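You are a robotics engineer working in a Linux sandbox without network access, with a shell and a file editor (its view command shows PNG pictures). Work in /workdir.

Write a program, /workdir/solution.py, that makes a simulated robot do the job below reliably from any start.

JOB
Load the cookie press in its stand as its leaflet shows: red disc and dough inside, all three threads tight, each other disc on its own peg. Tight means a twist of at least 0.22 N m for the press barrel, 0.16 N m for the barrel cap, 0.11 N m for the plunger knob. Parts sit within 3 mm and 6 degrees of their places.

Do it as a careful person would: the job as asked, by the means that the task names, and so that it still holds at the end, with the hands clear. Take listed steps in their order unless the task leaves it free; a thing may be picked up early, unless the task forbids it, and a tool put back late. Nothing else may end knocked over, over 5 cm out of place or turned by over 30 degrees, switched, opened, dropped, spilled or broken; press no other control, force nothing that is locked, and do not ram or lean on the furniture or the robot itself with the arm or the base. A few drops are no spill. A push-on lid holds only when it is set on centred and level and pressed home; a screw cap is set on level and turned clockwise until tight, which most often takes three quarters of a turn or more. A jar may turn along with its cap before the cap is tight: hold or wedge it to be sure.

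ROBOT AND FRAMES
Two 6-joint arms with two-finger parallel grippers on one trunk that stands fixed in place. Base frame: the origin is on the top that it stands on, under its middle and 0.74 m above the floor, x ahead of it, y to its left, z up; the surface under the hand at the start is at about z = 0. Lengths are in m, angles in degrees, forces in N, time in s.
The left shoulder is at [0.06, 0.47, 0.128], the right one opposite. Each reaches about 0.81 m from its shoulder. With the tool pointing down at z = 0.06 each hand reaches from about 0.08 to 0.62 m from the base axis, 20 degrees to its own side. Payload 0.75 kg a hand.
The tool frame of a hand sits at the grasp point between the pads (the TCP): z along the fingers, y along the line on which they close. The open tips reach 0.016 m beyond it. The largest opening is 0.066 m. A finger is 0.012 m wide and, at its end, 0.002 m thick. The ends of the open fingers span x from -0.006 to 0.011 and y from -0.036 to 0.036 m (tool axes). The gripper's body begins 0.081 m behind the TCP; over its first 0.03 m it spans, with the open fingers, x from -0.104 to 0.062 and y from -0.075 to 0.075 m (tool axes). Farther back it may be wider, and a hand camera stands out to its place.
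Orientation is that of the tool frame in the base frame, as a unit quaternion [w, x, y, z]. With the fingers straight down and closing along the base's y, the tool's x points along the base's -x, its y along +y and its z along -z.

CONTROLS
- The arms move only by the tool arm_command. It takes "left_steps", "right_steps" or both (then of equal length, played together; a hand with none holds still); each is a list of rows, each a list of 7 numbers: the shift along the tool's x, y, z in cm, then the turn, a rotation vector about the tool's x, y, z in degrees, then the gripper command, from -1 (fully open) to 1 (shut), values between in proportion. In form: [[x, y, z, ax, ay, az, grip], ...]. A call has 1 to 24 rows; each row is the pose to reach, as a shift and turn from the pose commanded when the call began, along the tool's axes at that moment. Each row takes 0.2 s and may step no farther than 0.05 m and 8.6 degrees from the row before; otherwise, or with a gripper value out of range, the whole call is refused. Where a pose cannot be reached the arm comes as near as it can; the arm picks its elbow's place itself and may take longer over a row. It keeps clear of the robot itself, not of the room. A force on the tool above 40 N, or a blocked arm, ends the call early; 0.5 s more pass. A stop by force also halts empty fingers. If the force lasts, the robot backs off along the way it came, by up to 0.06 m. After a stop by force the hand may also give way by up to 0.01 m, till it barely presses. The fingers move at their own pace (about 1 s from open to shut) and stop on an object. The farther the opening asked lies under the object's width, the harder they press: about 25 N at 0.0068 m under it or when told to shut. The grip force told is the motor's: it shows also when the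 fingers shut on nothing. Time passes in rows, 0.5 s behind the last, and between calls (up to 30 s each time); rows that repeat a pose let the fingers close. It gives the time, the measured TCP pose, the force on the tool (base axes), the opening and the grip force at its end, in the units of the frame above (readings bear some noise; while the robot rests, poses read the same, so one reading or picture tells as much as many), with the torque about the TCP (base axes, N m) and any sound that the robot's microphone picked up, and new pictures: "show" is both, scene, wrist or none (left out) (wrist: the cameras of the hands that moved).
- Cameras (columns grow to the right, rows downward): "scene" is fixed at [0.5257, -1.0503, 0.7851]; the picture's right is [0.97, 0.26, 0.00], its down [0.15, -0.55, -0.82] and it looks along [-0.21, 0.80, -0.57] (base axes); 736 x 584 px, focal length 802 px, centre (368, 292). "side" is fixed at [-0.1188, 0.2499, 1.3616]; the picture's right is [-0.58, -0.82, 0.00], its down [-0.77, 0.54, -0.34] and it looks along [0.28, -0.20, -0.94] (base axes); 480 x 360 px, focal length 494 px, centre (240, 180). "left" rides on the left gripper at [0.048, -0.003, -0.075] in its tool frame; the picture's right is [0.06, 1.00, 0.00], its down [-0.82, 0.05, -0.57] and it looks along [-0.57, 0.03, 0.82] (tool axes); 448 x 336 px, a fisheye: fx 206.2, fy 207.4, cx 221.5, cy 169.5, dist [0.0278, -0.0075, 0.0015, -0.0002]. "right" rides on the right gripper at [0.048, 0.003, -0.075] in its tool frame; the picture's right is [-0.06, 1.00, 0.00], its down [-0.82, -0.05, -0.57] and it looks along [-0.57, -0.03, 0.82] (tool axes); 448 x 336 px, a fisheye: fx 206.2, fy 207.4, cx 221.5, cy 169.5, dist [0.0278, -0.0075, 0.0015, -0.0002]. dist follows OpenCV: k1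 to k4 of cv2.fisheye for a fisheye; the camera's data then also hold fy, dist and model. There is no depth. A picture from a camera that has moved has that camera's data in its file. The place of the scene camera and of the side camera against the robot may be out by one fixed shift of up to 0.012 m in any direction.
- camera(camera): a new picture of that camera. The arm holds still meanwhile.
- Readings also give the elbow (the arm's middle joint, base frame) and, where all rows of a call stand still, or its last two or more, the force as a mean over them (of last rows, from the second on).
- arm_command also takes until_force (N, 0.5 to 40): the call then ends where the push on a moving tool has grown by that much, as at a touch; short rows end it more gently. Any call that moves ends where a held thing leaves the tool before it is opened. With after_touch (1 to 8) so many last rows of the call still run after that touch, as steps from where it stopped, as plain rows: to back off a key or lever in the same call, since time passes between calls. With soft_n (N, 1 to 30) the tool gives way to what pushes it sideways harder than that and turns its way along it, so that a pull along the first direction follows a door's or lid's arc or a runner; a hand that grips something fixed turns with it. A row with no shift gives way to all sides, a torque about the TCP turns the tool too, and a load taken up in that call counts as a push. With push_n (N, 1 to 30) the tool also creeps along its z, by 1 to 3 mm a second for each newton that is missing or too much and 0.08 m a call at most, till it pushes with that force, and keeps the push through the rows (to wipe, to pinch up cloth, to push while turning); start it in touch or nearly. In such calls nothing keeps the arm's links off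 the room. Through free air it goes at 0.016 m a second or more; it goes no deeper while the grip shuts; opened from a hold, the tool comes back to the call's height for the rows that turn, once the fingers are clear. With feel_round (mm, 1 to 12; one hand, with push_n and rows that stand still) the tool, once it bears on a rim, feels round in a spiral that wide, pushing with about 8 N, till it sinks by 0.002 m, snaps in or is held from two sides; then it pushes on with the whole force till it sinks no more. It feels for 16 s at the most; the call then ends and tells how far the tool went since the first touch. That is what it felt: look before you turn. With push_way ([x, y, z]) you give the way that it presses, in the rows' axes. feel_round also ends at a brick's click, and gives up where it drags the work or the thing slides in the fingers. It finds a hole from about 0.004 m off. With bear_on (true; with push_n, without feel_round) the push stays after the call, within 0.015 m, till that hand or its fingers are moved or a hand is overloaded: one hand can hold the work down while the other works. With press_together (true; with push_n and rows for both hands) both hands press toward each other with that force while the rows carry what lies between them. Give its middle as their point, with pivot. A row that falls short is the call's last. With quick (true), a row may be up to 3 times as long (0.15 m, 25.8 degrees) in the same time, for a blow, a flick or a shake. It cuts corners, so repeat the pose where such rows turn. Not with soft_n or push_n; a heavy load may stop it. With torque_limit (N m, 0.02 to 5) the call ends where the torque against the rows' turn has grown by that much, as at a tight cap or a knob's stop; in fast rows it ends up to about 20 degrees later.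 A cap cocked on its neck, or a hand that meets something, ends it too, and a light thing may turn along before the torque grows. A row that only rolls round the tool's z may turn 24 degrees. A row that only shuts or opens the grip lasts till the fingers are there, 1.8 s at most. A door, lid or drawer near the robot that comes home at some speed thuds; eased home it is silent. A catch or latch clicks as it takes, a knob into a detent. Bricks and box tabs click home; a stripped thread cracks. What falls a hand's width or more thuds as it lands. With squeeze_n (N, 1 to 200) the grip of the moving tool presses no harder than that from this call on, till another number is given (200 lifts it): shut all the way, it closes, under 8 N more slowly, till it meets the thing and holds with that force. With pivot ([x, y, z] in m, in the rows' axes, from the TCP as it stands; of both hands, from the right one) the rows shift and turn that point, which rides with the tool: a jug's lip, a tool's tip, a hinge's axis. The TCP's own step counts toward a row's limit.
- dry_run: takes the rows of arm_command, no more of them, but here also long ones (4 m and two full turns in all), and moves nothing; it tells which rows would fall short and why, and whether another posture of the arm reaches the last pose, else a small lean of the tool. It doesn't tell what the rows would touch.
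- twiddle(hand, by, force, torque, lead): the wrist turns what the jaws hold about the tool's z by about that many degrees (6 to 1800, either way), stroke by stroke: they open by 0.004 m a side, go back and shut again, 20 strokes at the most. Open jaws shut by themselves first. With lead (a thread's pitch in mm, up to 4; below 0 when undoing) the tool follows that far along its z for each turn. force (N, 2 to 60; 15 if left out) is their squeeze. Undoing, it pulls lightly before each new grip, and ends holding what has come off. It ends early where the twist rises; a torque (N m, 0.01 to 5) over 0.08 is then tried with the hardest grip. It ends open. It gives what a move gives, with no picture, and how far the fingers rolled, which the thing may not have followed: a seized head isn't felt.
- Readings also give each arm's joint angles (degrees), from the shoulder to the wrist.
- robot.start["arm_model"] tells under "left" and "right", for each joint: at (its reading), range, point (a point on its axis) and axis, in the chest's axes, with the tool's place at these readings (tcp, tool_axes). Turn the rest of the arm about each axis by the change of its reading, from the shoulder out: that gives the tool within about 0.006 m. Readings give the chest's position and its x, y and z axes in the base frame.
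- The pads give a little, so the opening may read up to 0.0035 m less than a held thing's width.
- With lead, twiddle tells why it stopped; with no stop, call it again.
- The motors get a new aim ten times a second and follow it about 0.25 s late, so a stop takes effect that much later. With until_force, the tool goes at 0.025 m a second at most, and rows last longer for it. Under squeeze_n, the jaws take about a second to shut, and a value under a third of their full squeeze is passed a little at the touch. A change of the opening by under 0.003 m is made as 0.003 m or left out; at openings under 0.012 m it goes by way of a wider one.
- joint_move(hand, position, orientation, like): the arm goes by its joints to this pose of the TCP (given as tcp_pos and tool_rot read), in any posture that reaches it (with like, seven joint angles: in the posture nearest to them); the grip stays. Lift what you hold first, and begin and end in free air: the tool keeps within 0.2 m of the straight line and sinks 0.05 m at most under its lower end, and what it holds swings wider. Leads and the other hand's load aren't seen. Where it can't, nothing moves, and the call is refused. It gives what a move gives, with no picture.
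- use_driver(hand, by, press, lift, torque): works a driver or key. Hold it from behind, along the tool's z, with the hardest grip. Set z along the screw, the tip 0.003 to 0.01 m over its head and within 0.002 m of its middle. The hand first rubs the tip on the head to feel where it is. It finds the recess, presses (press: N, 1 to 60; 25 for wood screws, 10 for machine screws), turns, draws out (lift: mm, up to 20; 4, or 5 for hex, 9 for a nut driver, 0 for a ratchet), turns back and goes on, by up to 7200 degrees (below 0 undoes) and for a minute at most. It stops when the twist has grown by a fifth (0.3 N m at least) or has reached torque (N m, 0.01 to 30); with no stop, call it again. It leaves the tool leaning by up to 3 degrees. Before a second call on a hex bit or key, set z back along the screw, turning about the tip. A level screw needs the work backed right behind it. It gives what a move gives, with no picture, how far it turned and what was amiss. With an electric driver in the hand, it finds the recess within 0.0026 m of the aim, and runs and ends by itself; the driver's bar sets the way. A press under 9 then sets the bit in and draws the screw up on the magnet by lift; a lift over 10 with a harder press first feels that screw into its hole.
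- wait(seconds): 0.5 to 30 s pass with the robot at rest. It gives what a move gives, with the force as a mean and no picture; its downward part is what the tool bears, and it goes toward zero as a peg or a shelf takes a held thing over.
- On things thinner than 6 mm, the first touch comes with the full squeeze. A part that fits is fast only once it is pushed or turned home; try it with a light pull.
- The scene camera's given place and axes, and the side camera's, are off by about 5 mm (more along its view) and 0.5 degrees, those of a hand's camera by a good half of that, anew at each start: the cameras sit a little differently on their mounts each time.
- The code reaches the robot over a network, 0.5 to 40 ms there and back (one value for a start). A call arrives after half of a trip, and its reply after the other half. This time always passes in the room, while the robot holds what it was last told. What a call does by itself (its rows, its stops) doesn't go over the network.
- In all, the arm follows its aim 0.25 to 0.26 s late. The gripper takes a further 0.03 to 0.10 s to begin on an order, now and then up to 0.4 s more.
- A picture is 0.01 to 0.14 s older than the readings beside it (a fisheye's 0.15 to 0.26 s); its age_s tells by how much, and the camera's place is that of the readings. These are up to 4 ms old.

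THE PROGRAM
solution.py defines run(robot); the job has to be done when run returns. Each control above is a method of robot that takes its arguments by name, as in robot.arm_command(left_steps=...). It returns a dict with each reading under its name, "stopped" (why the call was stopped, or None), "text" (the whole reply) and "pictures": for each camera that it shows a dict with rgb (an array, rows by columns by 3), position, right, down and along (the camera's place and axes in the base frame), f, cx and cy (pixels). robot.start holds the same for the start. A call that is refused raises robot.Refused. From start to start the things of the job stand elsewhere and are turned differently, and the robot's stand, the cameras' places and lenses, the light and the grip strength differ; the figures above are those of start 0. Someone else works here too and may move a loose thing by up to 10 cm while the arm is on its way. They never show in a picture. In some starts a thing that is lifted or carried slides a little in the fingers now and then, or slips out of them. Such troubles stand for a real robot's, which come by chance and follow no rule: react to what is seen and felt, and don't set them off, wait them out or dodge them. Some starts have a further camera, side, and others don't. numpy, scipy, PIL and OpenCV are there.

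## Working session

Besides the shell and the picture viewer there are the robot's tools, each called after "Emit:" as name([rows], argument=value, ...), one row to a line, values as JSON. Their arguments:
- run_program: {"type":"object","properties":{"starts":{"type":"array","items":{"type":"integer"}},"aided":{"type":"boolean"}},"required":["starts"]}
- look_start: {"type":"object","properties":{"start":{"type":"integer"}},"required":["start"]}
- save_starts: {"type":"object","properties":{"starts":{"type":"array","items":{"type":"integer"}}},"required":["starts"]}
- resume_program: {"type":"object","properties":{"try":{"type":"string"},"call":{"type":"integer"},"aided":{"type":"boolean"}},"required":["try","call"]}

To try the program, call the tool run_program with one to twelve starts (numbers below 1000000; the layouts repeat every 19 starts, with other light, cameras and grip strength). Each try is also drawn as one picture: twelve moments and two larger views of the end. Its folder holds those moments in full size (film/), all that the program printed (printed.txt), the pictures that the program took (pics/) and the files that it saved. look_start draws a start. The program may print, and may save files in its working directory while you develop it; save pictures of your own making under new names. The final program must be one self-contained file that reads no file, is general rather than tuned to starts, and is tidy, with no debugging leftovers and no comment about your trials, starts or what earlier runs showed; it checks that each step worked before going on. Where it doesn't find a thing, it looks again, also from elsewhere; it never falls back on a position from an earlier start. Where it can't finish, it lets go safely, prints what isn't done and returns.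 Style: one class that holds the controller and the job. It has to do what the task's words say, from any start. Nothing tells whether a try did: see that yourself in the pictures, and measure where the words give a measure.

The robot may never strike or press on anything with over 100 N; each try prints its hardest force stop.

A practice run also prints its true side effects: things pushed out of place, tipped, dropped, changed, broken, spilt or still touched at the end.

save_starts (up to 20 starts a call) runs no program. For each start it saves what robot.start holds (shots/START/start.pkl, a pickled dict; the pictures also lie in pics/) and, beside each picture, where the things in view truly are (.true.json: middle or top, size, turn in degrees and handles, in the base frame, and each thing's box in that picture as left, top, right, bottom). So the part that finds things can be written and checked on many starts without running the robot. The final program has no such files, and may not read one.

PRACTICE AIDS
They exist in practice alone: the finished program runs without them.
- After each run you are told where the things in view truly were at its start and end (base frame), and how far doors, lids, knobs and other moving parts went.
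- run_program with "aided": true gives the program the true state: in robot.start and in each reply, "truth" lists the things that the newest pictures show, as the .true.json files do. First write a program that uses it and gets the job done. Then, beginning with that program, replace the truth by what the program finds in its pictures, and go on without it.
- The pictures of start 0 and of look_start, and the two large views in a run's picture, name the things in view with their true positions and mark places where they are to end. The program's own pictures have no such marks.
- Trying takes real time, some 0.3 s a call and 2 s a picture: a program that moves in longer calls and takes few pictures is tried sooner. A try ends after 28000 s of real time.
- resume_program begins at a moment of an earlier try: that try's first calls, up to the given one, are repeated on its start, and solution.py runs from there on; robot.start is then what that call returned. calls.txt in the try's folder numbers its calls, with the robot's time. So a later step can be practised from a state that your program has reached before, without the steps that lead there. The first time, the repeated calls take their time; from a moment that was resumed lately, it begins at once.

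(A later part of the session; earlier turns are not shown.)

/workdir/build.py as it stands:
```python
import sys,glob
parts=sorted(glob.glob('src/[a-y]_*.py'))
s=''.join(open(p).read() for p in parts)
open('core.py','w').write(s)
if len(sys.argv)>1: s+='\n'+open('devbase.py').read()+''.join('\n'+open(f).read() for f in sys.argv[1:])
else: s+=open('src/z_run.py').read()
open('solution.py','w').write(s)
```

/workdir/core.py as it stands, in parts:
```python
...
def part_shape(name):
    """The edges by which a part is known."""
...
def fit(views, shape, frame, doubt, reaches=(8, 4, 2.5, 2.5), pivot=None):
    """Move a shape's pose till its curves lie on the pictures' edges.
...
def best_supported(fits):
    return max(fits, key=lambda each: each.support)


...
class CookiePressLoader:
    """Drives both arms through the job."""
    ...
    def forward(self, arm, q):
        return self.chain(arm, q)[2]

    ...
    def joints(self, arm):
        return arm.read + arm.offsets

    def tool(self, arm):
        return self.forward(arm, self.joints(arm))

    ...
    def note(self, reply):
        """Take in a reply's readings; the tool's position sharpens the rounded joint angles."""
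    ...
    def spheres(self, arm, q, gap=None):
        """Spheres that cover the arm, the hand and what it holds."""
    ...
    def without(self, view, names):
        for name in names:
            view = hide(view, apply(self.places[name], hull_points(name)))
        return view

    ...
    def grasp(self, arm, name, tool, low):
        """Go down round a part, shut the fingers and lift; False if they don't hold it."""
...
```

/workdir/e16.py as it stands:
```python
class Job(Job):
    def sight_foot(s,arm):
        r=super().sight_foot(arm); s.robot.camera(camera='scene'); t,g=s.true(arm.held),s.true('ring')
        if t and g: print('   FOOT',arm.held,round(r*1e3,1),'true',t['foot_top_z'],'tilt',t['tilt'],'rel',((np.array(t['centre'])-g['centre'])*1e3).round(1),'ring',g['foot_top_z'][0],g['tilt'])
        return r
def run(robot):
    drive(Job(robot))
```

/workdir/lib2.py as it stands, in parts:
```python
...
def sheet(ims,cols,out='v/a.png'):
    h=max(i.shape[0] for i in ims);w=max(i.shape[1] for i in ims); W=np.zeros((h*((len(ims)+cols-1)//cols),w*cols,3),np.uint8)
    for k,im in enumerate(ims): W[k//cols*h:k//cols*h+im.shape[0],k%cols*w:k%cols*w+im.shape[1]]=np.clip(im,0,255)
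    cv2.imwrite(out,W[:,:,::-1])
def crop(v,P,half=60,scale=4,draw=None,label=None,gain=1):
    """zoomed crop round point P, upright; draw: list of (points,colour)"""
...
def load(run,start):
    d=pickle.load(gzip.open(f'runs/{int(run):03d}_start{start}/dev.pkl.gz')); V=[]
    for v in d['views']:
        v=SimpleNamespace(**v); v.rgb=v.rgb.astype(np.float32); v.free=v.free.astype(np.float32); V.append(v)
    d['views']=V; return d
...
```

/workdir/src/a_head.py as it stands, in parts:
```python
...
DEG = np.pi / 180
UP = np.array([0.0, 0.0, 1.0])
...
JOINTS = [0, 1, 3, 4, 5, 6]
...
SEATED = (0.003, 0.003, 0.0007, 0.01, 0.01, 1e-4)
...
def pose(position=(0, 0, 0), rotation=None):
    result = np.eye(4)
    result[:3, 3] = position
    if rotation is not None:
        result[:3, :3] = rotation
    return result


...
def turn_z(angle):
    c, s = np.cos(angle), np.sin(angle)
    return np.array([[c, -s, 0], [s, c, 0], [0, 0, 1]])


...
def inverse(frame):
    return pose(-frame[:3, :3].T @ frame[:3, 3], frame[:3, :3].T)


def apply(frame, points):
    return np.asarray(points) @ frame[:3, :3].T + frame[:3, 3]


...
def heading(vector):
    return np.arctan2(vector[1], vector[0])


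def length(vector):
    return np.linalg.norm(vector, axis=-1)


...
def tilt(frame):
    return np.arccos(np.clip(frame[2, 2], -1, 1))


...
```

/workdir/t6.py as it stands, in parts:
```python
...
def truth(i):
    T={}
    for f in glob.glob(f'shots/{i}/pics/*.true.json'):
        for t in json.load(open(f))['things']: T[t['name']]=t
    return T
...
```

```bash
cd /workdir && python3 build.py x2.py e16.py && cat > t70.py <<'EOF'
from lib2 import *
d=load(74,58); c=CookiePressLoader.__new__(CookiePressLoader); c.arms=d['arms']
for a in c.arms: a.held=None
for n,name,k,o in d['log']:
    if 845<=n<=925 or n in(803,804,805,806):
        Q=[np.array(o[a.name+'_joint angles'])[JOINTS]*DEG*a.sign+a.offsets for a in c.arms]
        S=[c.spheres(a,q,o[a.name+'_finger_gap']) for a,q in zip(c.arms,Q)]
        D=length(S[0][:,None,:3]-S[1][:,:3])-S[0][:,3:]-S[1][:,3]; i,j=np.unravel_index(D.argmin(),D.shape)
        T=[c.forward(a,q) for a,q in zip(c.arms,Q)]
        print(n,name[:5],'L',(T[0][:3,3]*1e3).round(1),'R',(T[1][:3,3]*1e3).round(1),'hd',round(heading(T[1][:3,1])/DEG),'d',round(D.min()*1e3),i,j,'FR',o['right_wrist_force'],o['right_wrist_torque'][2],'FL',o['left_wrist_force'],o['left_wrist_torque'][2],'gap',o['left_finger_gap'],o['right_finger_gap'])
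EOF
python3 t70.py; ls runs/074_start58 runs/074_start58/film
```

```text
803 arm_c L [363.  -53.  163.3] R [359.8 -57.2 208. ] hd -136 d 20 14 8 FR [1.6, 1.8, -0.1] 0.02 FL [-0.2, 0.3, -0.5] -0.05 gap 0.0398 0.0382
804 arm_c L [363.1 -53.1 163.8] R [359.8 -57.2 208. ] hd -136 d 17 22 19 FR [1.3, 2.6, -0.3] 0.03 FL [-1.7, 1.4, -0.8] -0.02 gap 0.0109 0.0382
805 arm_c L [362.3 -53.6 163.9] R [355.9 -54.4 206.9] hd 61 d 14 23 18 FR [-1.7, -3.5, 0.0] 0.05 FL [-1.7, 0.9, 0.3] -0.03 gap 0.0109 0.0382
806 arm_c L [362.3 -53.6 162.9] R [356.3 -54.1 207.1] hd 54 d 15 23 18 FR [-1.8, -4.1, -0.3] 0.04 FL [-1.1, 1.4, 0.0] 0.0 gap 0.0109 0.0382
845 arm_c L [362.7 -54.1 161. ] R [359.1 -55.3 207.3] hd -136 d 10 14 27 FR [3.5, 5.5, 2.0] 0.0 FL [1.9, -0.8, -0.1] -0.05 gap 0.0395 0.066
846 arm_c L [362.7 -54.1 161. ] R [359.2 -55.1 206.1] hd -136 d 9 14 27 FR [3.0, 4.8, 1.9] 0.04 FL [0.9, 0.0, -0.1] -0.01 gap 0.0395 0.066
847 arm_c L [362.7 -54.1 161. ] R [360.3 -55.9 205.8] hd -136 d 18 14 8 FR [3.3, 4.7, 0.2] 0.01 FL [0.8, -1.2, 0.4] -0.03 gap 0.0395 0.0385
848 arm_c L [362.6 -54.1 162. ] R [360.6 -56.9 205.9] hd -136 d 18 14 8 FR [3.2, 4.5, 2.9] 0.01 FL [1.4, -0.7, -0.1] -0.01 gap 0.0395 0.0385
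849 arm_c L [362.5 -53.9 161.2] R [361.4 -57.4 205.4] hd -136 d 16 22 19 FR [4.0, 4.0, 2.0] 0.0 FL [-2.3, 1.6, -0.2] 0.0 gap 0.0104 0.0385
850 arm_c L [362.6 -53.9 161.5] R [357.2 -53.4 205.4] hd 61 d 13 23 18 FR [-3.2, -5.1, -0.3] 0.1 FL [-1.8, 1.7, 0.1] 0.04 gap 0.0099 0.0385
851 arm_c L [361.7 -54.4 161.5] R [357.  -53.8 204.6] hd 54 d 13 23 18 FR [-3.8, -5.0, -0.2] 0.03 FL [-3.1, 2.5, -0.9] 0.01 gap 0.0099 0.0385
852 arm_c L [361.8 -54.6 162.7] R [356.5 -53.  204.2] hd 54 d 18 23 18 FR [-3.8, -4.8, -0.7] 0.05 FL [-1.6, 1.6, 0.2] 0.0 gap 0.0398 0.0385
853 arm_c L [361.8 -54.6 162.7] R [356.5 -52.3 203.9] hd 54 d 9 14 26 FR [-2.9, -4.3, -2.3] 0.03 FL [-1.2, 1.3, 0.1] 0.02 gap 0.0398 0.0655
runs/074_start58:
calls.txt
ck_barrel.pkl
ck_barrel_tight.pkl
ck_blue.pkl
ck_cal.pkl
ck_cap.pkl
ck_cap_tight.pkl
ck_dough.pkl
ck_green.pkl
ck_knob.pkl
ck_knob_tight.pkl
ck_plunger.pkl
ck_red.pkl
ck_ring.pkl
ck_survey.pkl
ck_yellow.pkl
dev.pkl.gz
film
film.png
log.txt
pics
printed.txt
solution.py

runs/074_start58/film:
00_0s.png
01_92s.png
02_232s.png
03_410s.png
04_596s.png
05_783s.png
06_960s.png
07_1070s.png
08_1164s.png
09_1264s.png
10_1366s.png
11_1420s.pngTraceback (most recent call last):
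  File "/workdir/t70.py", line 6, in <module>
    Q=[np.array(o[a.name+'_joint angles'])[JOINTS]*DEG*a.sign+a.offsets for a in c.arms]
                ~^^^^^^^^^^^^^^^^^^^^^^^^
KeyError: 'left_joint angles'
```

```bash
cd /workdir && cat > t71.py <<'EOF'
from lib2 import *
ims=[]
c=CookiePressLoader.__new__(CookiePressLoader)
for start in range(57,65):
    d=load(74,start); k=0
    V=d['views']
    for i,v in enumerate(V):
        if v.held=='red' and getattr(v,'seen',None) is not None and v.seen[2,3]<.047 and v.tag=='held':
            k+=1
            if k>7: continue
            T=np.array(V[i+1].truth['red disc']['centre'])-V[i+1].truth['nose ring']['centre']
            T=np.array(v.truth['red disc']['centre'])-v.truth['nose ring']['centre']
            c.places=dict(v.places); c.places['red']=v.seen; w=c.without(v,['red'])
            f=best_supported(fit([w],part_shape('ring'),v.places['ring'],SEATED,r) for r in((5,2.5,2.5),(14,8,4,2.5,2.5)))
            Rh=turn_z(np.pi/2-heading(v.tool[:3,1]))
            m=(Rh@(v.seen[:3,3]-apply(f.pose,.02*UP)))*1e3; b=(Rh@(v.seen[:3,3]-v.places['ring'][:3,3]))*1e3
            print(start,v.n,'seen',m.round(1),'believed',b[:2].round(1),'true',(Rh@T*1e3-(0,0,13)).round(1),f'{f.share:.2f}/{f.visible:.0f}','lean',round(180-tilt(v.tool)/DEG),'yaw',round((heading(v.tool[:3,1])-np.pi/2)/DEG),'grasp',(v.grasp[:3,3]*1e3).round(1),'tilt',round(tilt(v.seen)/DEG,1))
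            sh=part_shape('ring')(apply(inverse(f.pose),v.pose[:3,3])); sd=part_shape('red')(apply(inverse(v.seen),v.pose[:3,3]))
            if k<3: ims.append(crop(v,v.seen[:3,3],90,2.2,[(apply(f.pose,k.points),(0,255,0)) for k in sh[:2]]+[(apply(v.seen,k.points),(255,255,0)) for k in sd],label=f'{start} {v.n}'))
sheet(ims,4)
EOF
python3 t71.py
```

```text
57 200 seen [ 1.9  0.1 -1.1] believed [ 2.3 -0. ] true [ 1.4 -0.4 -1. ] 1.00/54 lean 3 yaw 60 grasp [ 4.2 -0.3 17.1] tilt 0.0
58 203 seen [ 0.6 -1.2 -0.4] believed [ 1.1 -1. ] true [ 0.5 -0.9 -2. ] 0.93/48 lean 3 yaw 60 grasp [ 4.5 -1.3 17.1] tilt 0.8
59 198 seen [ 1.1  0.9 -1.9] believed [0.1 0.8] true [ 0.4  1.4 -2. ] 0.90/58 lean 10 yaw 60 grasp [ 9.2 -1.  17.5] tilt 5.3
60 194 seen [ 1.7 -0.4 -1.2] believed [ 1.3 -0. ] true [ 1.4 -0.4 -2. ] 0.99/53 lean 2 yaw 60 grasp [ 4.   0.7 17.2] tilt 0.3
61 202 seen [ 1.6  0.9 -2.4] believed [2.1 1.1] true [ 0.9  0.5 -1. ] 0.94/56 lean 15 yaw 60 grasp [ 6.3 -0.2 16.7] tilt 3.4
62 213 seen [ 3.2 -0.5  0.1] believed [ 2.3 -0.1] true [ 2.2  0.1 -0. ] 0.99/68 lean 3 yaw 60 grasp [ 3.8  0.3 15.7] tilt 0.3
62 235 seen [0.7 1.4 0.1] believed [0.9 1.6] true [ 1.7  1.  -1. ] 0.94/48 lean 1 yaw 60 grasp [ 3.8  0.3 16. ] tilt 1.6
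62 258 seen [ 3.7 -0.1 -0.1] believed [ 3.6 -0. ] true [ 3.6 -0.3 -0. ] 1.00/70 lean 2 yaw 60 grasp [ 3.6  0.1 15.5] tilt 0.7
62 282 seen [1.2 1.6 0.3] believed [0.7 1.7] true [ 1.2  1.9 -0. ] 0.92/51 lean 2 yaw 60 grasp [ 3.7 -0.2 15.3] tilt 0.6
62 304 seen [3.4 0.9 0. ] believed [3.1 1.1] true [ 3.1  0.6 -0. ] 0.92/65 lean 1 yaw 60 grasp [ 3.5  0.2 16.1] tilt 0.6
62 327 seen [2.8 0.3 0.4] believed [ 2.2 -0.1] true [ 3.1  0.6 -0. ] 0.89/63 lean 1 yaw 61 grasp [ 3.4  0.  15.4] tilt 0.2
62 349 seen [5.2 1.7 0.1] believed [5.3 1.6] true [ 5.7  2.1 -0. ] 0.98/74 lean 1 yaw 61 grasp [ 3.3 -0.  15.4] tilt 2.2
63 248 seen [2.5 1.  0.9] believed [1.2 1. ] true [ 2.6  1.5 -0. ] 0.97/61 lean 2 yaw 60 grasp [ 4.   0.4 16.3] tilt 1.2
63 270 seen [3.  1.2 0.6] believed [2.  0.9] true [ 3.5  2.  -0. ] 0.93/65 lean 3 yaw 60 grasp [ 3.8  0.2 16. ] tilt 0.8
63 295 seen [4.  0.9 0.6] believed [3.9 0.9] true [ 4.   1.1 -0. ] 0.98/69 lean 3 yaw 60 grasp [ 3.8  0.6 16.3] tilt 1.1
63 317 seen [2.3 0.5 0.6] believed [1.  0.2] true [ 2.2  0.1 -0. ] 0.92/59 lean 3 yaw 60 grasp [ 3.9  0.6 16.4] tilt 0.8
63 339 seen [3.  0.9 0.6] believed [2.6 1.6] true [ 2.6  1.5 -0. ] 0.97/64 lean 3 yaw 60 grasp [ 3.5  0.4 16.5] tilt 1.0
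63 361 seen [ 2.7 -0.4  0.9] believed [ 2.3 -1.1] true [ 2.7 -0.7  1. ] 0.98/65 lean 4 yaw 59 grasp [ 3.4  0.8 16.3] tilt 0.9
63 383 seen [4.2 1.8 0.6] believed [4.1 1.9] true [ 4.   1.1 -0. ] 0.96/70 lean 4 yaw 60 grasp [ 3.3  0.5 16.2] tilt 1.1
64 256 seen [-0.5  0.6 -2.6] believed [-1.   0.2] true [-0.7  0.7 -3. ] 0.97/61 lean 0 yaw -45 grasp [ 4.6 -0.8 17.3] tilt 3.0
```

```bash
cd /workdir && cat > t72.py <<'EOF'
from lib2 import *
start=int(sys.argv[1]); a0,a1=int(sys.argv[2]),int(sys.argv[3])
d=load(74,start); c=CookiePressLoader.__new__(CookiePressLoader); c.arms=d['arms']
v=[v for v in d['views'] if v.n<=a1 and v.held=='red'][-1]; a=[x for x in c.arms if x.name==v.arm][0]
Rh=turn_z(np.pi/2-heading(v.tool[:3,1])); ring=v.places['ring'][:3,3]*(1,1,0)+v.stand[2,3]*UP
for n,name,k,o in d['log']:
    if a0<=n<=a1 and a.name+'_joint angles' in o:
        for x in c.arms: x.held=None
        c.note(o); T=c.tool(a); F=T@v.grasp
        print(n,name[:5],len(k.get(a.name+'_steps',[])),'foot',(Rh@(F[:3,3]-ring)*1e3).round(1),'axis',(Rh@F[:3,2]/DEG).round(1)[:2],'F',(Rh@o[a.name+'_wrist_force']).round(1),'q',(c.joints(a)/DEG).round(1))
EOF
python3 t72.py 62 196 260; python3 t72.py 63 232 270; sed -i "s/if 845<=n<=925 or n in(803,804,805,806):/if (853<=n<=925) and 'left_joint angles' in o:/" t70.py; python3 t70.py
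```

```text
196 arm_c 4 foot [-269.4 -131.3  114.8] axis [ 1.1 -0.8] F [ 0.   0.4 -1.1] q [ 38.4  -8.5 118.7  -0.1  69.9   8.6]
197 joint 0 foot [ 20.5 -91.7 114.4] axis [ 1.3 -0.4] F [-4.3  0.  -0.9] q [ 53.3  54.5  20.9   0.2 104.6  -7. ]
198 arm_c 2 foot [ 27.  -96.6  86.6] axis [ 1.7 -0.1] F [-4.7  0.6 -1.3] q [ 53.1  56.7  21.9  -0.2 101.8  -7.3]
199 wait 0 foot [ 27.  -96.7  87. ] axis [ 1.8 -0.1] F [-4.2  0.9  0. ] q [ 53.1  56.9  21.6  -0.2 102.   -7.3]
201 arm_c 3 foot [ 19.3 -95.7 117.6] axis [ 1.3 -0. ] F [ 5.6 -0.6  0.3] q [ 53.1  54.6  20.   -0.2 105.4  -7.3]
202 joint 0 foot [ -0.4   1.6 113.9] axis [ 0.2 -0.7] F [ 5.6 -0.1  0.3] q [62.8 40.5 47.2  0.4 91.1  2.2]
203 arm_c 4 foot [-1.3 -4.2 65. ] axis [ 0.2 -0.3] F [-1.2  0.   0.2] q [62.3 40.8 56.1  0.  82.   2.4]
204 arm_c 4 foot [ 0.6  0.  55. ] axis [-0.  -0.7] F [-0.3  0.1  1.4] q [62.6 41.5 56.7  0.4 80.5  2.6]
205 wait 0 foot [ 0.5  0.1 54.8] axis [ 0.  -0.7] F [ 0.1  0.3 -0.1] q [62.6 41.5 56.8  0.4 80.4  2.6]
207 arm_c 8 foot [ 2.4 -0.5 52.2] axis [-12.2  -0.4] F [ 0.7 -0.1  0.9] q [62.9 32.  75.1 -0.5 59.2  2.5]
208 arm_c 17 foot [ 1.3 -1.1 42.7] axis [-0.8 -0.3] F [-5.1  0.   2.4] q [62.6 41.4 59.3  0.  77.2  2.3]
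209 arm_c 2 foot [ 1.3 -0.9 42.7] axis [-0.8 -0.3] F [-2.4  0.8  3.8] q [62.7 41.4 59.3  0.  77.2  2.3]
210 arm_c 2 foot [ 1.9 -1.  42.4] axis [-1.  -0.3] F [-1.9  0.4  6.8] q [62.6 41.4 59.3  0.  77.   2.4]
211 arm_c 2 foot [ 2.5 -1.  42.4] axis [-1.2 -0.3] F [-1.7  0.4 10.5] q [62.6 41.4 59.3  0.  76.8  2.5]
212 wait 0 foot [ 2.8 -1.  42.4] axis [-1.2 -0.3] F [-1.7  1.  10.3] q [62.6 41.4 59.3  0.  76.7  2.5]
215 arm_c 4 foot [ 4.  -0.6 66.1] axis [-1.4 -0.5] F [ 1.8 -0.2 -1.9] q [62.6 40.6 56.3  0.2 80.4  2.3]
216 wait 0 foot [ 4.1 -0.5 68.4] axis [-1.4 -0.5] F [-0.8 -0.2 -1.1] q [62.6 40.6 55.9  0.2 80.8  2.3]
218 arm_c 3 foot [  4.2  -0.4 117.1] axis [-1.3 -0.5] F [ 1.7 -0.2 -1.4] q [62.6 40.3 47.   0.2 90.1  2.3]
219 joint 0 foot [ 20.1 -99.  114.4] axis [ 1.4 -0.1] F [-1.8  0.7  0. ] q [ 52.7  55.5  18.9  -0.2 105.7  -7.1]
220 arm_c 2 foot [ 26.  -92.5  89.4] axis [ 1.3 -0.3] F [ 3.2 -0.2  0.2] q [53.4 54.6 25.5  0.1 99.9 -7.2]
221 wait 0 foot [ 26.  -92.5  89.8] axis [ 1.3 -0.3] F [ 2.8  0.1 -0.3] q [53.4 54.6 25.5  0.1 99.9 -7.2]
223 arm_c 2 foot [ 19.8 -91.4 103.7] axis [ 2.2 -0.4] F [-1.3  0.3 -1.3] q [ 53.4  54.6  22.8   0.2 103.5  -7.2]
224 joint 0 foot [ -0.7   1.1 113.8] axis [ 0.5 -0.3] F [5.5 0.1 0.6] q [62.9 40.8 46.7  0.  91.7  2.4]
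225 arm_c 4 foot [-1.8 -3.8 68.3] axis [ 0.3 -0.2] F [ 0.  -0.2  0.3] q [62.4 40.7 55.5 -0.1 82.8  2.3]
226 arm_c 4 foot [-0.7 -0.4 52.9] axis [ 0.4 -0.2] F [0.8 0.4 0.5] q [62.8 41.7 56.8 -0.1 80.7  2.7]
227 wait 0 foot [-0.9 -0.3 52.6] axis [ 0.5 -0.3] F [-0.  -0.4  2.2] q [62.7 41.7 56.8  0.  80.7  2.7]
229 arm_c 8 foot [ 2.  -0.5 50.5] axis [-11.2   0.1] F [-0.9  0.9  0.6] q [63.  32.8 74.  -1.  60.7  3.2]
230 arm_c 17 foot [-0.8  1.  42.4] axis [ 0.2 -0.5] F [-4.  -0.2 -0.4] q [62.8 41.9 58.4  0.2 78.6  2.5]
231 arm_c 2 foot [-0.4  1.1 42.3] axis [ 0.1 -0.5] F [-0.7  0.9  1.9] q [62.8 41.9 58.4  0.2 78.5  2.5]
232 arm_c 2 foot [ 0.2  1.5 42.2] axis [-0.  -0.5] F [-0.4 -0.3  5.4] q [62.8 41.9 58.5  0.3 78.3  2.4]
233 arm_c 2 foot [ 0.6  1.6 42.2] axis [-0.1 -0.6] F [-2.9 -0.2  8. ] q [62.8 41.9 58.4  0.4 78.2  2.3]
234 wait 0 foot [ 0.6  1.6 42.1] axis [-0.1 -0.6] F [-2.9 -0.6  8.3] q [62.8 41.9 58.4  0.4 78.2  2.3]
237 arm_c 4 foot [-1.   1.1 67.3] axis [-0.1 -0.6] F [ 0.5 -0.2 -1.8] q [62.8 40.6 56.   0.3 82.   2.2]
238 wait 0 foot [-0.8  1.1 67.8] axis [-0.1 -0.6] F [ 0.7  0.6 -1.2] q [62.8 40.6 55.9  0.3 82.1  2.2]
240 arm_c 3 foot [ -2.1   1.  117. ] axis [-0.2 -0.6] F [ 0.5 -0.1 -1.8] q [62.8 39.6 48.3  0.3 90.6  2.2]
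241 joint 0 foot [ 19.4 -98.4 114.3] axis [ 1.4 -0.1] F [-3.3 -0.3 -0.9] q [ 52.8  54.6  20.6  -0.1 104.9  -7.1]
242 arm_c 2 foot [ 25.9 -94.1  87.5] axis [ 1.9 -0.2] F [-2.4 -0.2 -0.5] q [ 53.3  56.2  22.8  -0.1 101.6  -7.3]
243 wait 0 foot [ 26.  -94.1  87.4] axis [ 1.9 -0.2] F [-3.1 -0.  -0.2] q [ 53.3  56.2  22.8  -0.1 101.6  -7.3]
245 arm_c 3 foot [ 19.7 -92.3 114.4] axis [ 1.7 -0.4] F [ 1.7 -0.9 -1.2] q [ 53.3  55.2  19.5   0.2 105.7  -7.3]
246 joint 0 foot [ -1.    2.1 112.9] axis [ 0.9 -0. ] F [6.3 0.7 0.7] q [63.1 41.3 46.  -0.2 92.4  2.5]
247 arm_c 4 foot [-2.4 -1.1 67.1] axis [ 0.8 -0.3] F [ 1.1 -0.2  0.8] q [62.6 41.1 55.1  0.1 83.3  2.7]
248 arm_c 4 foot [-0.5  0.3 52.3] axis [ 1.1 -0.1] F [0.7 0.6 1.6] q [62.8 42.4 55.6 -0.1 81.8  2.7]
249 wait 0 foot [-0.8  0.2 51.2] axis [ 1.1 -0.1] F [0.2 0.1 0.6] q [62.8 42.4 55.8 -0.1 81.6  2.7]
251 arm_c 8 foot [ 3.7 -1.2 53.9] axis [-11.9   0.1] F [-0.2 -0.8  0.6] q [63.  32.4 74.1 -1.  60.2  3.2]
252 arm_c 6 foot [ 3.1  0.6 49.7] axis [-12.    0.2] F [-1.1  0.9 -0.2] q [63.2 32.5 74.7 -1.2 59.5  3.7]
253 arm_c 17 foot [ 2.1 -0.1 42.5] axis [-0.3 -0.2] F [-4.3  0.4  2.2] q [62.8 42.1 58.  -0.1 78.3  2.3]
254 arm_c 2 foot [ 2.1 -0.1 42.5] axis [-0.3 -0.2] F [-2.6 -0.   4.1] q [62.8 42.1 58.  -0.1 78.3  2.3]
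255 arm_c 2 foot [ 2.3 -0.1 42.4] axis [-0.3 -0.2] F [-2.3  0.3  6.2] q [62.8 42.1 58.  -0.1 78.3  2.3]
256 arm_c 2 foot [ 3.6 -0.3 42.5] axis [-0.7 -0.2] F [-2.   0.1  8.6] q [62.8 42.1 58.  -0.1 77.9  2.3]
257 wait 0 foot [ 3.6 -0.3 42.4] axis [-0.7 -0.2] F [-1.8 -0.2  9.7] q [62.8 42.1 58.  -0.1 77.9  2.3]
260 arm_c 4 foot [ 3.5 -0.4 67.1] axis [-0.8 -0.2] F [ 0.2 -1.  -1.2] q [62.7 41.1 55.1 -0.1 81.7  2.2]
232 joint 0 foot [ 26.6 -97.2 113.7] axis [2.6 0.5] F [-3.5  0.9 -0.9] q [51.1 26.1 72.  -0.2 82.1 -8.9]
233 arm_c 2 foot [ 26.8 -95.3  90.4] axis [2.7 0.2] F [ 0.2 -0.8  0.7] q [51.2 26.9 75.1  0.1 78.2 -8.9]
234 wait 0 foot [ 26.6 -95.3  90.1] axis [2.7 0.2] F [ 0.5 -0.1  0.5] q [51.2 27.  75.1  0.1 78.2 -8.9]
236 arm_c 3 foot [ 25.3 -95.  113.3] axis [2.8 0. ] F [ 0.5  0.2 -1.2] q [51.1 25.9 72.3  0.2 82.2 -9.1]
237 joint 0 foot [  1.2   1.5 113.5] axis [0.7 0.3] F [ 4.6 -0.1  0.2] q [63.  18.4 84.1 -0.1 75.8  2.6]
238 arm_c 3 foot [ 0.6 -0.4 67.2] axis [0.5 0.1] F [0.1 0.5 0.8] q [62.7 20.6 89.9  0.1 67.5  3. ]
239 arm_c 4 foot [ 1. -1. 54.] axis [ 0.5 -0.2] F [0.3 0.2 0.3] q [62.4 21.6 91.   0.4 65.4  2.6]
240 wait 0 foot [ 0.8 -1.2 53.6] axis [ 0.5 -0.1] F [-0.8  0.4  0.3] q [62.5 21.6 91.   0.3 65.4  2.6]
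242 arm_c 8 foot [ 3.1  0.1 51.7] axis [-11.4   0.2] F [ 0.2 -0.2  1.3] q [ 63.   15.  102.9  -0.8  48.2   3.6]
243 arm_c 17 foot [ 1.2  0.4 42.9] axis [ 0.2 -0.1] F [-4.7  0.1  5.9] q [62.7 22.3 92.2  0.3 63.2  2.5]
244 arm_c 2 foot [ 1.5  0.5 42.8] axis [ 0.2 -0.1] F [-5.3  0.4  8.1] q [62.7 22.4 92.1  0.3 63.2  2.5]
245 arm_c 2 foot [ 1.8  0.6 42.8] axis [ 0.2 -0.2] F [-5.6 -1.   9.6] q [62.6 22.4 92.1  0.4 63.2  2.5]
246 arm_c 2 foot [ 2.4  0.7 42.8] axis [ 0.  -0.2] F [-6.2 -1.4 12.6] q [62.7 22.4 92.   0.4 63.1  2.4]
247 wait 0 foot [ 2.6  0.7 42.8] axis [ 0.  -0.2] F [-5.5 -0.  13.9] q [62.7 22.4 92.   0.4 63.1  2.4]
250 arm_c 4 foot [ 2.9  0.4 66.1] axis [ 0.  -0.1] F [-0.2 -0.2 -2. ] q [62.7 20.8 89.8  0.3 66.9  2.4]
251 wait 0 foot [ 3.   0.4 67. ] axis [-0.  -0.1] F [ 1.1  0.4 -2. ] q [62.7 20.7 89.8  0.3 67.   2.4]
253 arm_c 3 foot [  3.2   0.1 113.7] axis [ 0.  -0.1] F [-0.1  0.4 -1.7] q [62.6 18.2 84.3  0.3 75.   2.5]
254 joint 0 foot [  26.  -100.2  113.9] axis [2.3 0.5] F [-3.4  0.  -1. ] q [50.7 25.7 72.5 -0.2 81.6 -9. ]
255 arm_c 2 foot [ 28.  -95.   89.5] axis [2.3 0.1] F [-0.2 -0.3  0.7] q [51.2 27.  75.2  0.2 77.8 -8.7]
256 wait 0 foot [ 27.8 -94.9  89.2] axis [2.4 0.1] F [ 0.9 -1.   0.9] q [51.2 27.  75.2  0.2 77.8 -8.7]
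258 arm_c 3 foot [ 27.4 -94.5 112.5] axis [2.7 0.1] F [-0.4 -0.1 -2.3] q [51.2 26.2 71.9  0.2 82.1 -8.5]
259 joint 0 foot [ -0.1   2.8 113.5] axis [ 1.3 -0.3] F [ 3.3 -1.  -0.8] q [62.8 18.5 83.9  0.6 76.4  2.4]
260 arm_c 3 foot [-0.3 -0.8 66.4] axis [ 0.8 -0.2] F [-0.2 -0.   1.5] q [62.4 20.7 89.8  0.5 67.8  2.6]
261 arm_c 4 foot [-1.  -0.7 54.9] axis [ 0.9 -0.2] F [0.4 0.8 1.5] q [62.5 21.4 91.1  0.5 65.9  2.6]
262 wait 0 foot [-1.1 -0.6 54.6] axis [ 0.9 -0.2] F [ 0.6 -1.2  0.8] q [62.5 21.4 91.1  0.5 65.8  2.6]
264 arm_c 8 foot [ 3.1 -0.2 51.8] axis [-11.9   0.3] F [ 1.  -0.7  1.3] q [ 63.   14.7 103.4  -0.9  47.5   3.6]
265 arm_c 17 foot [ 0.5  0.4 43. ] axis [-0.3 -0.1] F [-5.2 -0.9  6.3] q [62.7 21.9 92.9  0.3 62.5  2.4]
266 arm_c 2 foot [ 0.7  0.6 42.8] axis [-0.3 -0.2] F [-5.7 -1.8  8.7] q [62.7 21.9 92.8  0.4 62.5  2.4]
267 arm_c 2 foot [ 0.8  0.6 42.9] axis [-0.3 -0.2] F [-5.7 -0.7 12.3] q [62.7 21.9 92.8  0.4 62.5  2.4]
268 arm_c 2 foot [ 1.9  0.7 43. ] axis [-0.6 -0.2] F [-4.9 -0.6 14.3] q [62.7 21.9 92.8  0.4 62.2  2.3]
269 wait 0 foot [ 2.   0.7 42.9] axis [-0.6 -0.2] F [-5.9  0.4 14.3] q [62.7 21.9 92.8  0.4 62.2  2.3]
853 arm_c L [361.8 -54.6 162.7] R [356.5 -52.3 203.9] hd 54 d 9 14 26 FR [-2.9, -4.3, -2.3] 0.03 FL [-1.2, 1.3, 0.1] 0.02 gap 0.0398 0.0655
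855 arm_c L [361.8 -54.7 163. ] R [356.2 -52.9 238.8] hd 54 d 19 14 22 FR [-2.8, -4.4, -3.1] 0.03 FL [-0.7, 0.9, -0.4] 0.03 gap 0.0398 0.0655
856 joint L [361.9 -54.8 163.5] R [359.5 -56.4 239.6] hd -136 d 16 14 23 FR [3.9, 5.8, 3.9] 0.0 FL [-1.4, 0.6, -0.7] 0.05 gap 0.0398 0.0655
857 wait L [361.9 -54.8 163.5] R [360.3 -56.8 239.1] hd -136 d 16 14 23 FR [3.8, 5.0, 1.9] 0.01 FL [-1.7, 0.9, 0.1] 0.0 gap 0.0398 0.0655
859 arm_c L [361.9 -54.8 163.5] R [359.2 -54.5 226.3] hd -136 d 10 14 25 FR [3.8, 5.8, 2.7] 0.02 FL [-0.5, 1.2, -0.6] 0.04 gap 0.0398 0.0655
860 arm_c L [361.9 -54.8 163.5] R [357.7 -56.1 229.1] hd -136 d 13 14 25 FR [4.9, 4.8, 2.3] 0.05 FL [-0.6, -0.1, -0.3] -0.02 gap 0.0398 0.0655
861 arm_c L [362.  -54.8 164. ] R [360.2 -54.3 227.4] hd -136 d 10 14 25 FR [3.4, 5.3, 2.4] -0.02 FL [-0.6, 0.4, -0.5] 0.01 gap 0.0398 0.0655
862 arm_c L [362.  -54.8 164. ] R [356.7 -56.3 227.2] hd -136 d 13 14 25 FR [4.7, 5.1, 2.3] -0.01 FL [0.2, 0.7, 0.2] 0.02 gap 0.0398 0.0655
863 arm_c L [362.  -54.8 164. ] R [359.3 -55.8 228.7] hd -136 d 12 14 25 FR [3.3, 4.3, 1.7] 0.02 FL [0.0, 0.0, 0.4] 0.0 gap 0.0398 0.0655
864 arm_c L [362.  -54.8 164. ] R [360.6 -55.6 205.1] hd -136 d 8 14 27 FR [4.2, 3.8, 1.7] -0.02 FL [-0.4, -0.3, -0.2] 0.0 gap 0.0398 0.0655
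865 arm_c L [362.  -54.8 164. ] R [360.3 -55.9 205.5] hd -136 d 15 14 8 FR [2.6, 2.2, 0.3] 0.02 FL [-0.2, 1.3, -0.1] 0.02 gap 0.0398 0.0382
866 arm_c L [362.  -54.8 164. ] R [360.6 -55.6 205.5] hd -136 d 15 14 8 FR [3.3, 3.1, 2.3] 0.02 FL [-1.0, -0.2, -0.2] 0.01 gap 0.0398 0.0382
867 arm_c L [361.6 -54.5 163.2] R [361.5 -56.4 205.4] hd -136 d 14 22 19 FR [2.1, 3.3, -0.5] -0.02 FL [1.0, -1.2, 0.4] 0.01 gap 0.0096 0.0382
868 arm_c L [361.4 -54.2 163.3] R [360.  -57.1 205.6] hd -159 d 13 22 19 FR [-1.3, 0.4, 0.3] -0.09 FL [0.9, -0.3, 0.4] 0.02 gap 0.0094 0.0382
869 arm_c L [361.3 -54.2 162.8] R [359.1 -57.2 205.1] hd -159 d 19 22 19 FR [-0.5, -0.3, 1.0] -0.02 FL [1.8, -1.1, 0.0] 0.02 gap 0.0403 0.0382
870 arm_c L [361.3 -54.2 162.8] R [358.8 -58.1 206.5] hd -159 d 15 26 19 FR [-2.0, -2.0, -1.6] 0.0 FL [1.3, -1.3, 0.4] 0.0 gap 0.0403 0.066
872 arm_c L [361.4 -54.2 163.3] R [358.6 -59.2 236.7] hd -158 d 26 14 27 FR [-2.8, -3.7, -1.7] 0.01 FL [-1.8, 1.5, 0.0] 0.02 gap 0.0403 0.066
873 joint L [361.4 -54.2 163.3] R [360.5 -56.2 239.1] hd -136 d 15 14 23 FR [-2.9, -4.1, -1.9] -0.03 FL [-2.2, 0.9, -0.2] 0.01 gap 0.0403 0.066
874 wait L [361.4 -54.2 163.3] R [360.2 -56.  240.2] hd -136 d 15 14 23 FR [-2.3, -2.7, -0.5] -0.05 FL [-1.2, 0.2, 0.6] 0.02 gap 0.0403 0.066
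876 arm_c L [361.5 -54.3 163.8] R [359.6 -56.  228.3] hd -136 d 12 14 25 FR [2.4, 2.5, 0.7] -0.01 FL [-1.0, 1.8, 0.5] 0.04 gap 0.0403 0.066
877 arm_c L [361.5 -54.3 163.8] R [360.7 -56.4 204.6] hd -136 d 8 14 27 FR [3.1, 5.3, 2.7] -0.03 FL [-1.4, 0.8, 0.1] 0.03 gap 0.0403 0.066
878 arm_c L [361.5 -54.3 163.8] R [360.5 -56.6 204.1] hd -136 d 14 14 8 FR [2.5, 2.9, 0.0] -0.02 FL [-0.2, 1.2, -0.6] 0.01 gap 0.0403 0.0382
879 arm_c L [362.4 -53.8 163.8] R [361.3 -57.  203.6] hd -136 d 15 14 8 FR [3.7, 4.1, 3.1] 0.03 FL [-2.0, 1.0, -0.1] 0.03 gap 0.0403 0.0382
880 arm_c L [361.3 -54.2 162.8] R [360.8 -57.1 204. ] hd -136 d 13 22 19 FR [2.6, 4.3, 0.5] -0.03 FL [2.5, -1.8, 2.0] -0.03 gap 0.0099 0.0382
881 arm_c L [361.4 -54.1 162.6] R [360.7 -56.7 203. ] hd -139 d 12 22 19 FR [2.4, 4.5, 2.9] 0.12 FL [-1.9, 2.7, 0.4] -0.11 gap 0.0099 0.0382
882 arm_c L [362.4 -53.7 163.1] R [359.9 -56.3 204.1] hd -142 d 13 22 19 FR [2.4, 2.7, 3.3] 0.28 FL [-1.2, 1.9, 0.4] -0.19 gap 0.0099 0.0382
883 arm_c L [362.4 -53.7 163.4] R [360.3 -56.2 203.9] hd -145 d 12 22 19 FR [2.2, 1.5, 3.0] 0.32 FL [-2.2, 1.9, -0.1] -0.29 gap 0.0099 0.0382
884 arm_c L [362.4 -53.7 163.4] R [360.1 -56.4 203.8] hd -147 d 19 22 19 FR [2.4, 2.8, 0.9] 0.01 FL [-1.5, 0.3, -1.6] -0.05 gap 0.0398 0.0382
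885 arm_c L [362.4 -53.7 163.4] R [360.2 -56.3 202.7] hd -148 d 10 14 27 FR [3.1, 3.6, 1.8] -0.01 FL [-1.1, 0.9, -0.2] -0.03 gap 0.0398 0.066
887 arm_c L [362.4 -53.7 163.4] R [361.4 -55.9 240.8] hd -148 d 19 14 23 FR [-3.2, -4.0, -3.9] -0.03 FL [-0.1, 1.0, -1.0] -0.03 gap 0.0398 0.066
888 joint L [362.4 -53.7 163.4] R [360.3 -56.  240. ] hd -136 d 15 14 23 FR [-3.9, -5.0, -2.2] -0.02 FL [-0.8, 1.1, 0.2] -0.05 gap 0.0398 0.066
889 wait L [362.5 -53.8 163.9] R [360.4 -56.1 240.6] hd -136 d 15 14 23 FR [-3.5, -4.6, -2.4] -0.06 FL [-0.7, 0.5, 0.0] -0.05 gap 0.0398 0.066
891 arm_c L [362.5 -53.8 163.9] R [360.1 -54.6 227.6] hd -136 d 11 14 25 FR [3.4, 6.4, 2.4] 0.03 FL [-1.0, 1.3, 0.8] 0.01 gap 0.0398 0.066
892 arm_c L [362.5 -53.8 162.9] R [360.2 -55.9 204.4] hd -136 d 8 14 27 FR [3.9, 5.5, 0.6] 0.0 FL [-0.5, 0.6, -0.2] 0.0 gap 0.0398 0.066
893 arm_c L [362.5 -53.8 162.9] R [359.5 -56.7 204.8] hd -136 d 16 14 8 FR [2.7, 2.2, -0.2] -0.02 FL [-1.2, 0.3, -0.1] -0.02 gap 0.0398 0.0385
894 arm_c L [362.5 -53.8 162.9] R [359.7 -56.4 204.8] hd -136 d 16 14 8 FR [2.9, 4.2, 0.8] -0.01 FL [-0.8, 0.8, 0.7] -0.03 gap 0.0398 0.0385
895 arm_c L [362.2 -53.6 162.8] R [359.7 -56.4 204.8] hd -136 d 15 22 19 FR [3.1, 4.0, -0.3] -0.01 FL [2.4, -1.9, 0.4] -0.04 gap 0.0104 0.0385
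896 arm_c L [362.3 -53.7 163.1] R [359.5 -57.7 204.8] hd -140 d 14 22 19 FR [4.0, 5.3, 2.1] 0.02 FL [1.7, -2.1, -0.4] -0.03 gap 0.0104 0.0385
897 arm_c L [362.3 -53.6 161.6] R [359.3 -57.  203.8] hd -144 d 14 22 19 FR [2.5, 4.5, 3.6] 0.05 FL [-1.9, 1.7, 0.7] -0.02 gap 0.0104 0.0385
898 arm_c L [362.3 -53.5 160.9] R [359.  -56.9 203.4] hd -148 d 14 22 19 FR [3.5, 3.5, 5.6] 0.01 FL [-2.2, 2.0, 0.5] -0.03 gap 0.0104 0.0385
899 arm_c L [361.4 -54.  160.9] R [359.  -57.1 203. ] hd -152 d 13 22 19 FR [2.6, 3.6, 5.2] 0.01 FL [-1.6, 1.8, -0.6] -0.03 gap 0.0104 0.0385
900 arm_c L [361.4 -54.  160.6] R [358.9 -57.4 202.8] hd -156 d 13 22 19 FR [3.7, 5.1, 4.4] 0.04 FL [-1.6, 0.8, -0.5] -0.06 gap 0.0104 0.0385
901 arm_c L [362.2 -53.1 158.9] R [359.5 -56.4 199.7] hd -160 d 11 22 19 FR [-0.4, -0.9, 12.1] 0.0 FL [-0.4, 1.6, 0.0] -0.05 gap 0.0104 0.0385
902 arm_c L [361.3 -53.8 159.7] R [358.6 -57.2 200.5] hd -163 d 12 22 19 FR [3.0, 4.4, 6.0] 0.03 FL [0.2, -0.6, -0.8] -0.09 gap 0.0104 0.0385
903 arm_c L [361.5 -53.8 158.3] R [359.2 -56.8 199.1] hd -167 d 11 22 19 FR [1.7, 2.6, 10.4] -0.02 FL [-0.8, -1.0, -0.8] -0.06 gap 0.0104 0.0385
904 arm_c L [361.4 -53.8 158.2] R [358.3 -56.1 198.1] hd -170 d 11 22 19 FR [1.3, 3.1, 9.2] 0.11 FL [0.7, -1.4, -1.2] -0.15 gap 0.0096 0.0385
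905 arm_c L [361.2 -53.5 156.9] R [358.3 -56.2 197.1] hd -173 d 12 22 19 FR [0.5, 1.5, 10.2] 0.22 FL [0.1, -0.4, -1.5] -0.19 gap 0.0094 0.0385
906 arm_c L [362.1 -53.  156.9] R [359.3 -55.7 197. ] hd -177 d 12 22 19 FR [1.9, 1.3, 10.7] 0.26 FL [-1.1, 0.5, -1.3] -0.21 gap 0.0094 0.0385
907 arm_c L [362.1 -53.  156.9] R [359.8 -55.3 196.3] hd 178 d 11 22 19 FR [2.0, 2.0, 10.2] 0.04 FL [0.2, -0.1, -1.6] -0.1 gap 0.0094 0.0385
908 arm_c L [361.2 -53.7 157.6] R [358.7 -56.  196.8] hd 174 d 12 22 19 FR [2.7, 4.9, 5.5] 0.04 FL [0.0, -0.2, 0.4] -0.06 gap 0.0091 0.0385
909 arm_c L [361.2 -53.6 157.2] R [358.5 -55.  195.7] hd 170 d 12 22 19 FR [1.8, 1.7, 10.0] 0.01 FL [-0.5, 0.3, -2.3] -0.04 gap 0.0091 0.0385
910 arm_c L [361.1 -53.5 156.7] R [358.9 -55.  195.1] hd 166 d 12 22 19 FR [1.1, 2.3, 7.3] 0.02 FL [0.2, -0.9, -1.1] -0.09 gap 0.0088 0.0385
911 arm_c L [360.2 -54.2 157.8] R [357.4 -55.2 195.9] hd 163 d 13 22 19 FR [1.7, 2.1, 8.4] 0.04 FL [-0.4, -0.8, -0.3] -0.03 gap 0.0086 0.0385
912 arm_c L [360.2 -54.2 156.4] R [358.8 -55.5 194.6] hd 158 d 14 22 19 FR [0.6, 0.1, 13.2] 0.01 FL [-0.5, 1.0, -0.2] -0.05 gap 0.0086 0.0385
913 arm_c L [361.1 -53.6 155.7] R [358.5 -54.5 194.2] hd 154 d 15 22 19 FR [1.1, 2.1, 10.7] 0.02 FL [-0.8, 0.4, 0.3] -0.01 gap 0.0086 0.0385
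914 arm_c L [360.3 -54.3 156.8] R [357.8 -55.3 193.3] hd 150 d 15 22 19 FR [0.8, 1.8, 10.0] -0.02 FL [-1.4, -0.3, 1.1] -0.02 gap 0.0088 0.0385
915 arm_c L [360.3 -54.3 156.8] R [357.5 -54.3 192.4] hd 147 d 15 22 19 FR [0.3, 1.7, 8.8] 0.02 FL [-0.6, 0.4, 0.6] -0.06 gap 0.0088 0.0382
916 arm_c L [359.5 -54.8 155.7] R [356.5 -55.  190.4] hd 144 d 15 20 19 FR [3.2, 4.7, 12.3] 0.11 FL [-0.1, -0.5, 0.0] -0.23 gap 0.0088 0.0377
917 arm_c L [358.7 -55.5 156.4] R [356.  -55.1 190.7] hd 140 d 15 20 19 FR [0.9, 3.1, 9.2] 0.14 FL [0.2, -1.4, 0.0] -0.14 gap 0.0088 0.0377
918 arm_c L [358.6 -55.4 156. ] R [355.6 -55.4 190.6] hd 136 d 15 20 19 FR [1.1, 2.1, 7.9] 0.16 FL [-0.6, -0.9, -0.7] -0.16 gap 0.0088 0.0374
919 arm_c L [359.6 -54.9 156. ] R [357.1 -55.  190.4] hd 132 d 16 20 19 FR [-0.8, -1.3, 6.2] 0.0 FL [0.2, -1.5, 0.4] -0.05 gap 0.0088 0.0374
920 arm_c L [358.6 -55.4 155.7] R [356.4 -54.3 189.2] hd 128 d 15 20 19 FR [0.9, 0.5, 14.2] 0.01 FL [-0.3, -0.2, 0.1] -0.06 gap 0.0088 0.0372
921 arm_c L [357.7 -55.9 155.7] R [354.8 -54.9 188.4] hd 124 d 14 23 18 FR [2.9, 5.0, 13.8] 0.0 FL [-0.3, -1.4, 0.5] -0.06 gap 0.0088 0.0372
922 arm_c L [360.6 -54.8 158.4] R [355.9 -55.5 190.3] hd 124 d 12 21 18 FR [2.1, 1.9, 16.3] 0.02 FL [1.0, 0.4, -0.5] -0.05 gap 0.0398 0.0369
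923 arm_c L [363.2 -52.8 156. ] R [363.1 -64.4 182. ] hd 122 d 7 21 18 FR [0.7, -1.5, 6.8] 0.04 FL [-0.2, -0.1, -6.4] 0.03 gap 0.04 0.0658
925 arm_c L [362.4 -53.8 158.4] R [353.7 -58.2 241.2] hd 124 d 57 27 18 FR [-2.3, -3.1, -1.4] -0.01 FL [0.3, -0.9, -1.1] 0.01 gap 0.0398 0.066
```

```bash
cd /workdir && cat > t73.py <<'EOF'
from lib2 import *
for run,starts in((74,range(57,65)),(72,(24,27,38,39,40,41,42,44))):
  for start in starts:
    d=load(run,start); V=d['views']; out=[]
    for i,v in enumerate(V):
        if v.held in('red','blue','green','yellow') and V[i-1].held is None and getattr(v,'tag','')=='held':
            g0=v.grasp; g1=inverse(v.tool)@v.seen
            tips=np.array([(x,0,.016) for x in(-.002,.010)])
            h=lambda g:apply(inverse(g),tips)[:,2].min()*1e3
            out.append(f"{v.held} lean{np.arctan2(-g1[0,2],-g1[2,2])/DEG:3.0f} {h(g0):4.1f} {h(g1):4.1f} z{V[i-1].seen[2,3]*1e3:.1f}")
    print(start,' | '.join(out))
EOF
python3 t73.py
```

```text
57 red lean  1  1.7  1.0 z13.0 | blue lean  1 -2.3 -3.1 z13.0 | green lean  1 -1.3 -2.1 z13.3 | yellow lean  1 -2.3 -3.0 z13.5
58 red lean  1  1.6  1.1 z13.6 | blue lean  2 -0.5 -1.2 z13.5 | green lean  1 -1.8 -2.3 z13.8 | yellow lean  1 -1.4 -2.1 z14.0
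59 red lean 14 -0.0 -0.5 z14.3 | blue lean -0 -2.0 -1.8 z15.3 | green lean  2 -1.3 -2.1 z15.8 | yellow lean  1 -1.4 -1.9 z15.8
60 red lean  1  1.7  1.9 z13.1 | blue lean  2 -1.2 -1.8 z13.3 | green lean  1 -1.0 -1.3 z13.0 | yellow lean  1 -2.5 -3.0 z13.1
61 red lean 15 -0.1  0.1 z13.7 | blue lean  2 -1.5 -2.7 z13.5 | green lean  2 -2.5 -2.9 z14.0 | yellow lean  1 -2.8 -3.8 z14.0
62 red lean  1  0.8 -0.1 z13.0 | blue lean  1 -1.1 -0.9 z13.7 | green lean  0 -1.7 -1.2 z13.5 | yellow lean  1 -1.4 -2.2 z12.8
63 red lean  2  1.0  0.3 z12.2 | red lean  2  1.2  0.3 z0.2 | blue lean  2 -1.1 -2.0 z13.1 | green lean  3 -1.5 -2.1 z12.7 | yellow lean  2 -0.6 -1.6 z11.9
64 red lean 14  0.5  0.9 z13.1 | red lean -0  1.6  1.4 z1.5 | blue lean  2 -1.2 -1.8 z13.5 | green lean 15 -3.3 -3.2 z12.7 | yellow lean  1 -2.4 -3.4 z12.6
24 red lean  1  1.3  0.9 z13.1
27 red lean  1  1.0  0.3 z13.6
38 red lean  1  0.9  0.0 z13.1
39 red lean  2  1.1 -0.3 z13.6
40 red lean 15  0.0  0.2 z14.7
41 red lean  2  0.5 -0.3 z13.0
42 red lean 14 -0.4  0.0 z14.0
44 red lean  1  0.2 -0.4 z12.6
```

```bash
cd /workdir && cat runs/074_start58/calls.txt | sed -n '865,872p' | cut -c1-200; ls runs/074_start58/pics | awk -F_ '$1>=850 && $1<=935' | head -40; python3 - <<'EOF'
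import cv2,numpy as np
a=cv2.imread('/workdir/runs/074_start58/film/08_1164s.png'); print(a.shape)
EOF
```

```text
865 1137.6 s arm_command
866 1138.6 s arm_command
867 1140.3 s arm_command
868 1142.6 s arm_command
869 1144.3 s arm_command
870 1146.1 s arm_command
871 1146.1 s camera
872 1147.6 s arm_command
855_right.json
855_right.png
867_scene.json
867_scene.png
871_right.json
871_right.png
881_scene.json
881_scene.png
885_right.json
885_right.png
895_scene.json
895_scene.png
899_right.json
899_right.png
912_scene.json
912_scene.png
916_right.json
916_right.png
929_scene.json
929_scene.png
933_right.json
933_right.png
(400, 640, 3)
```

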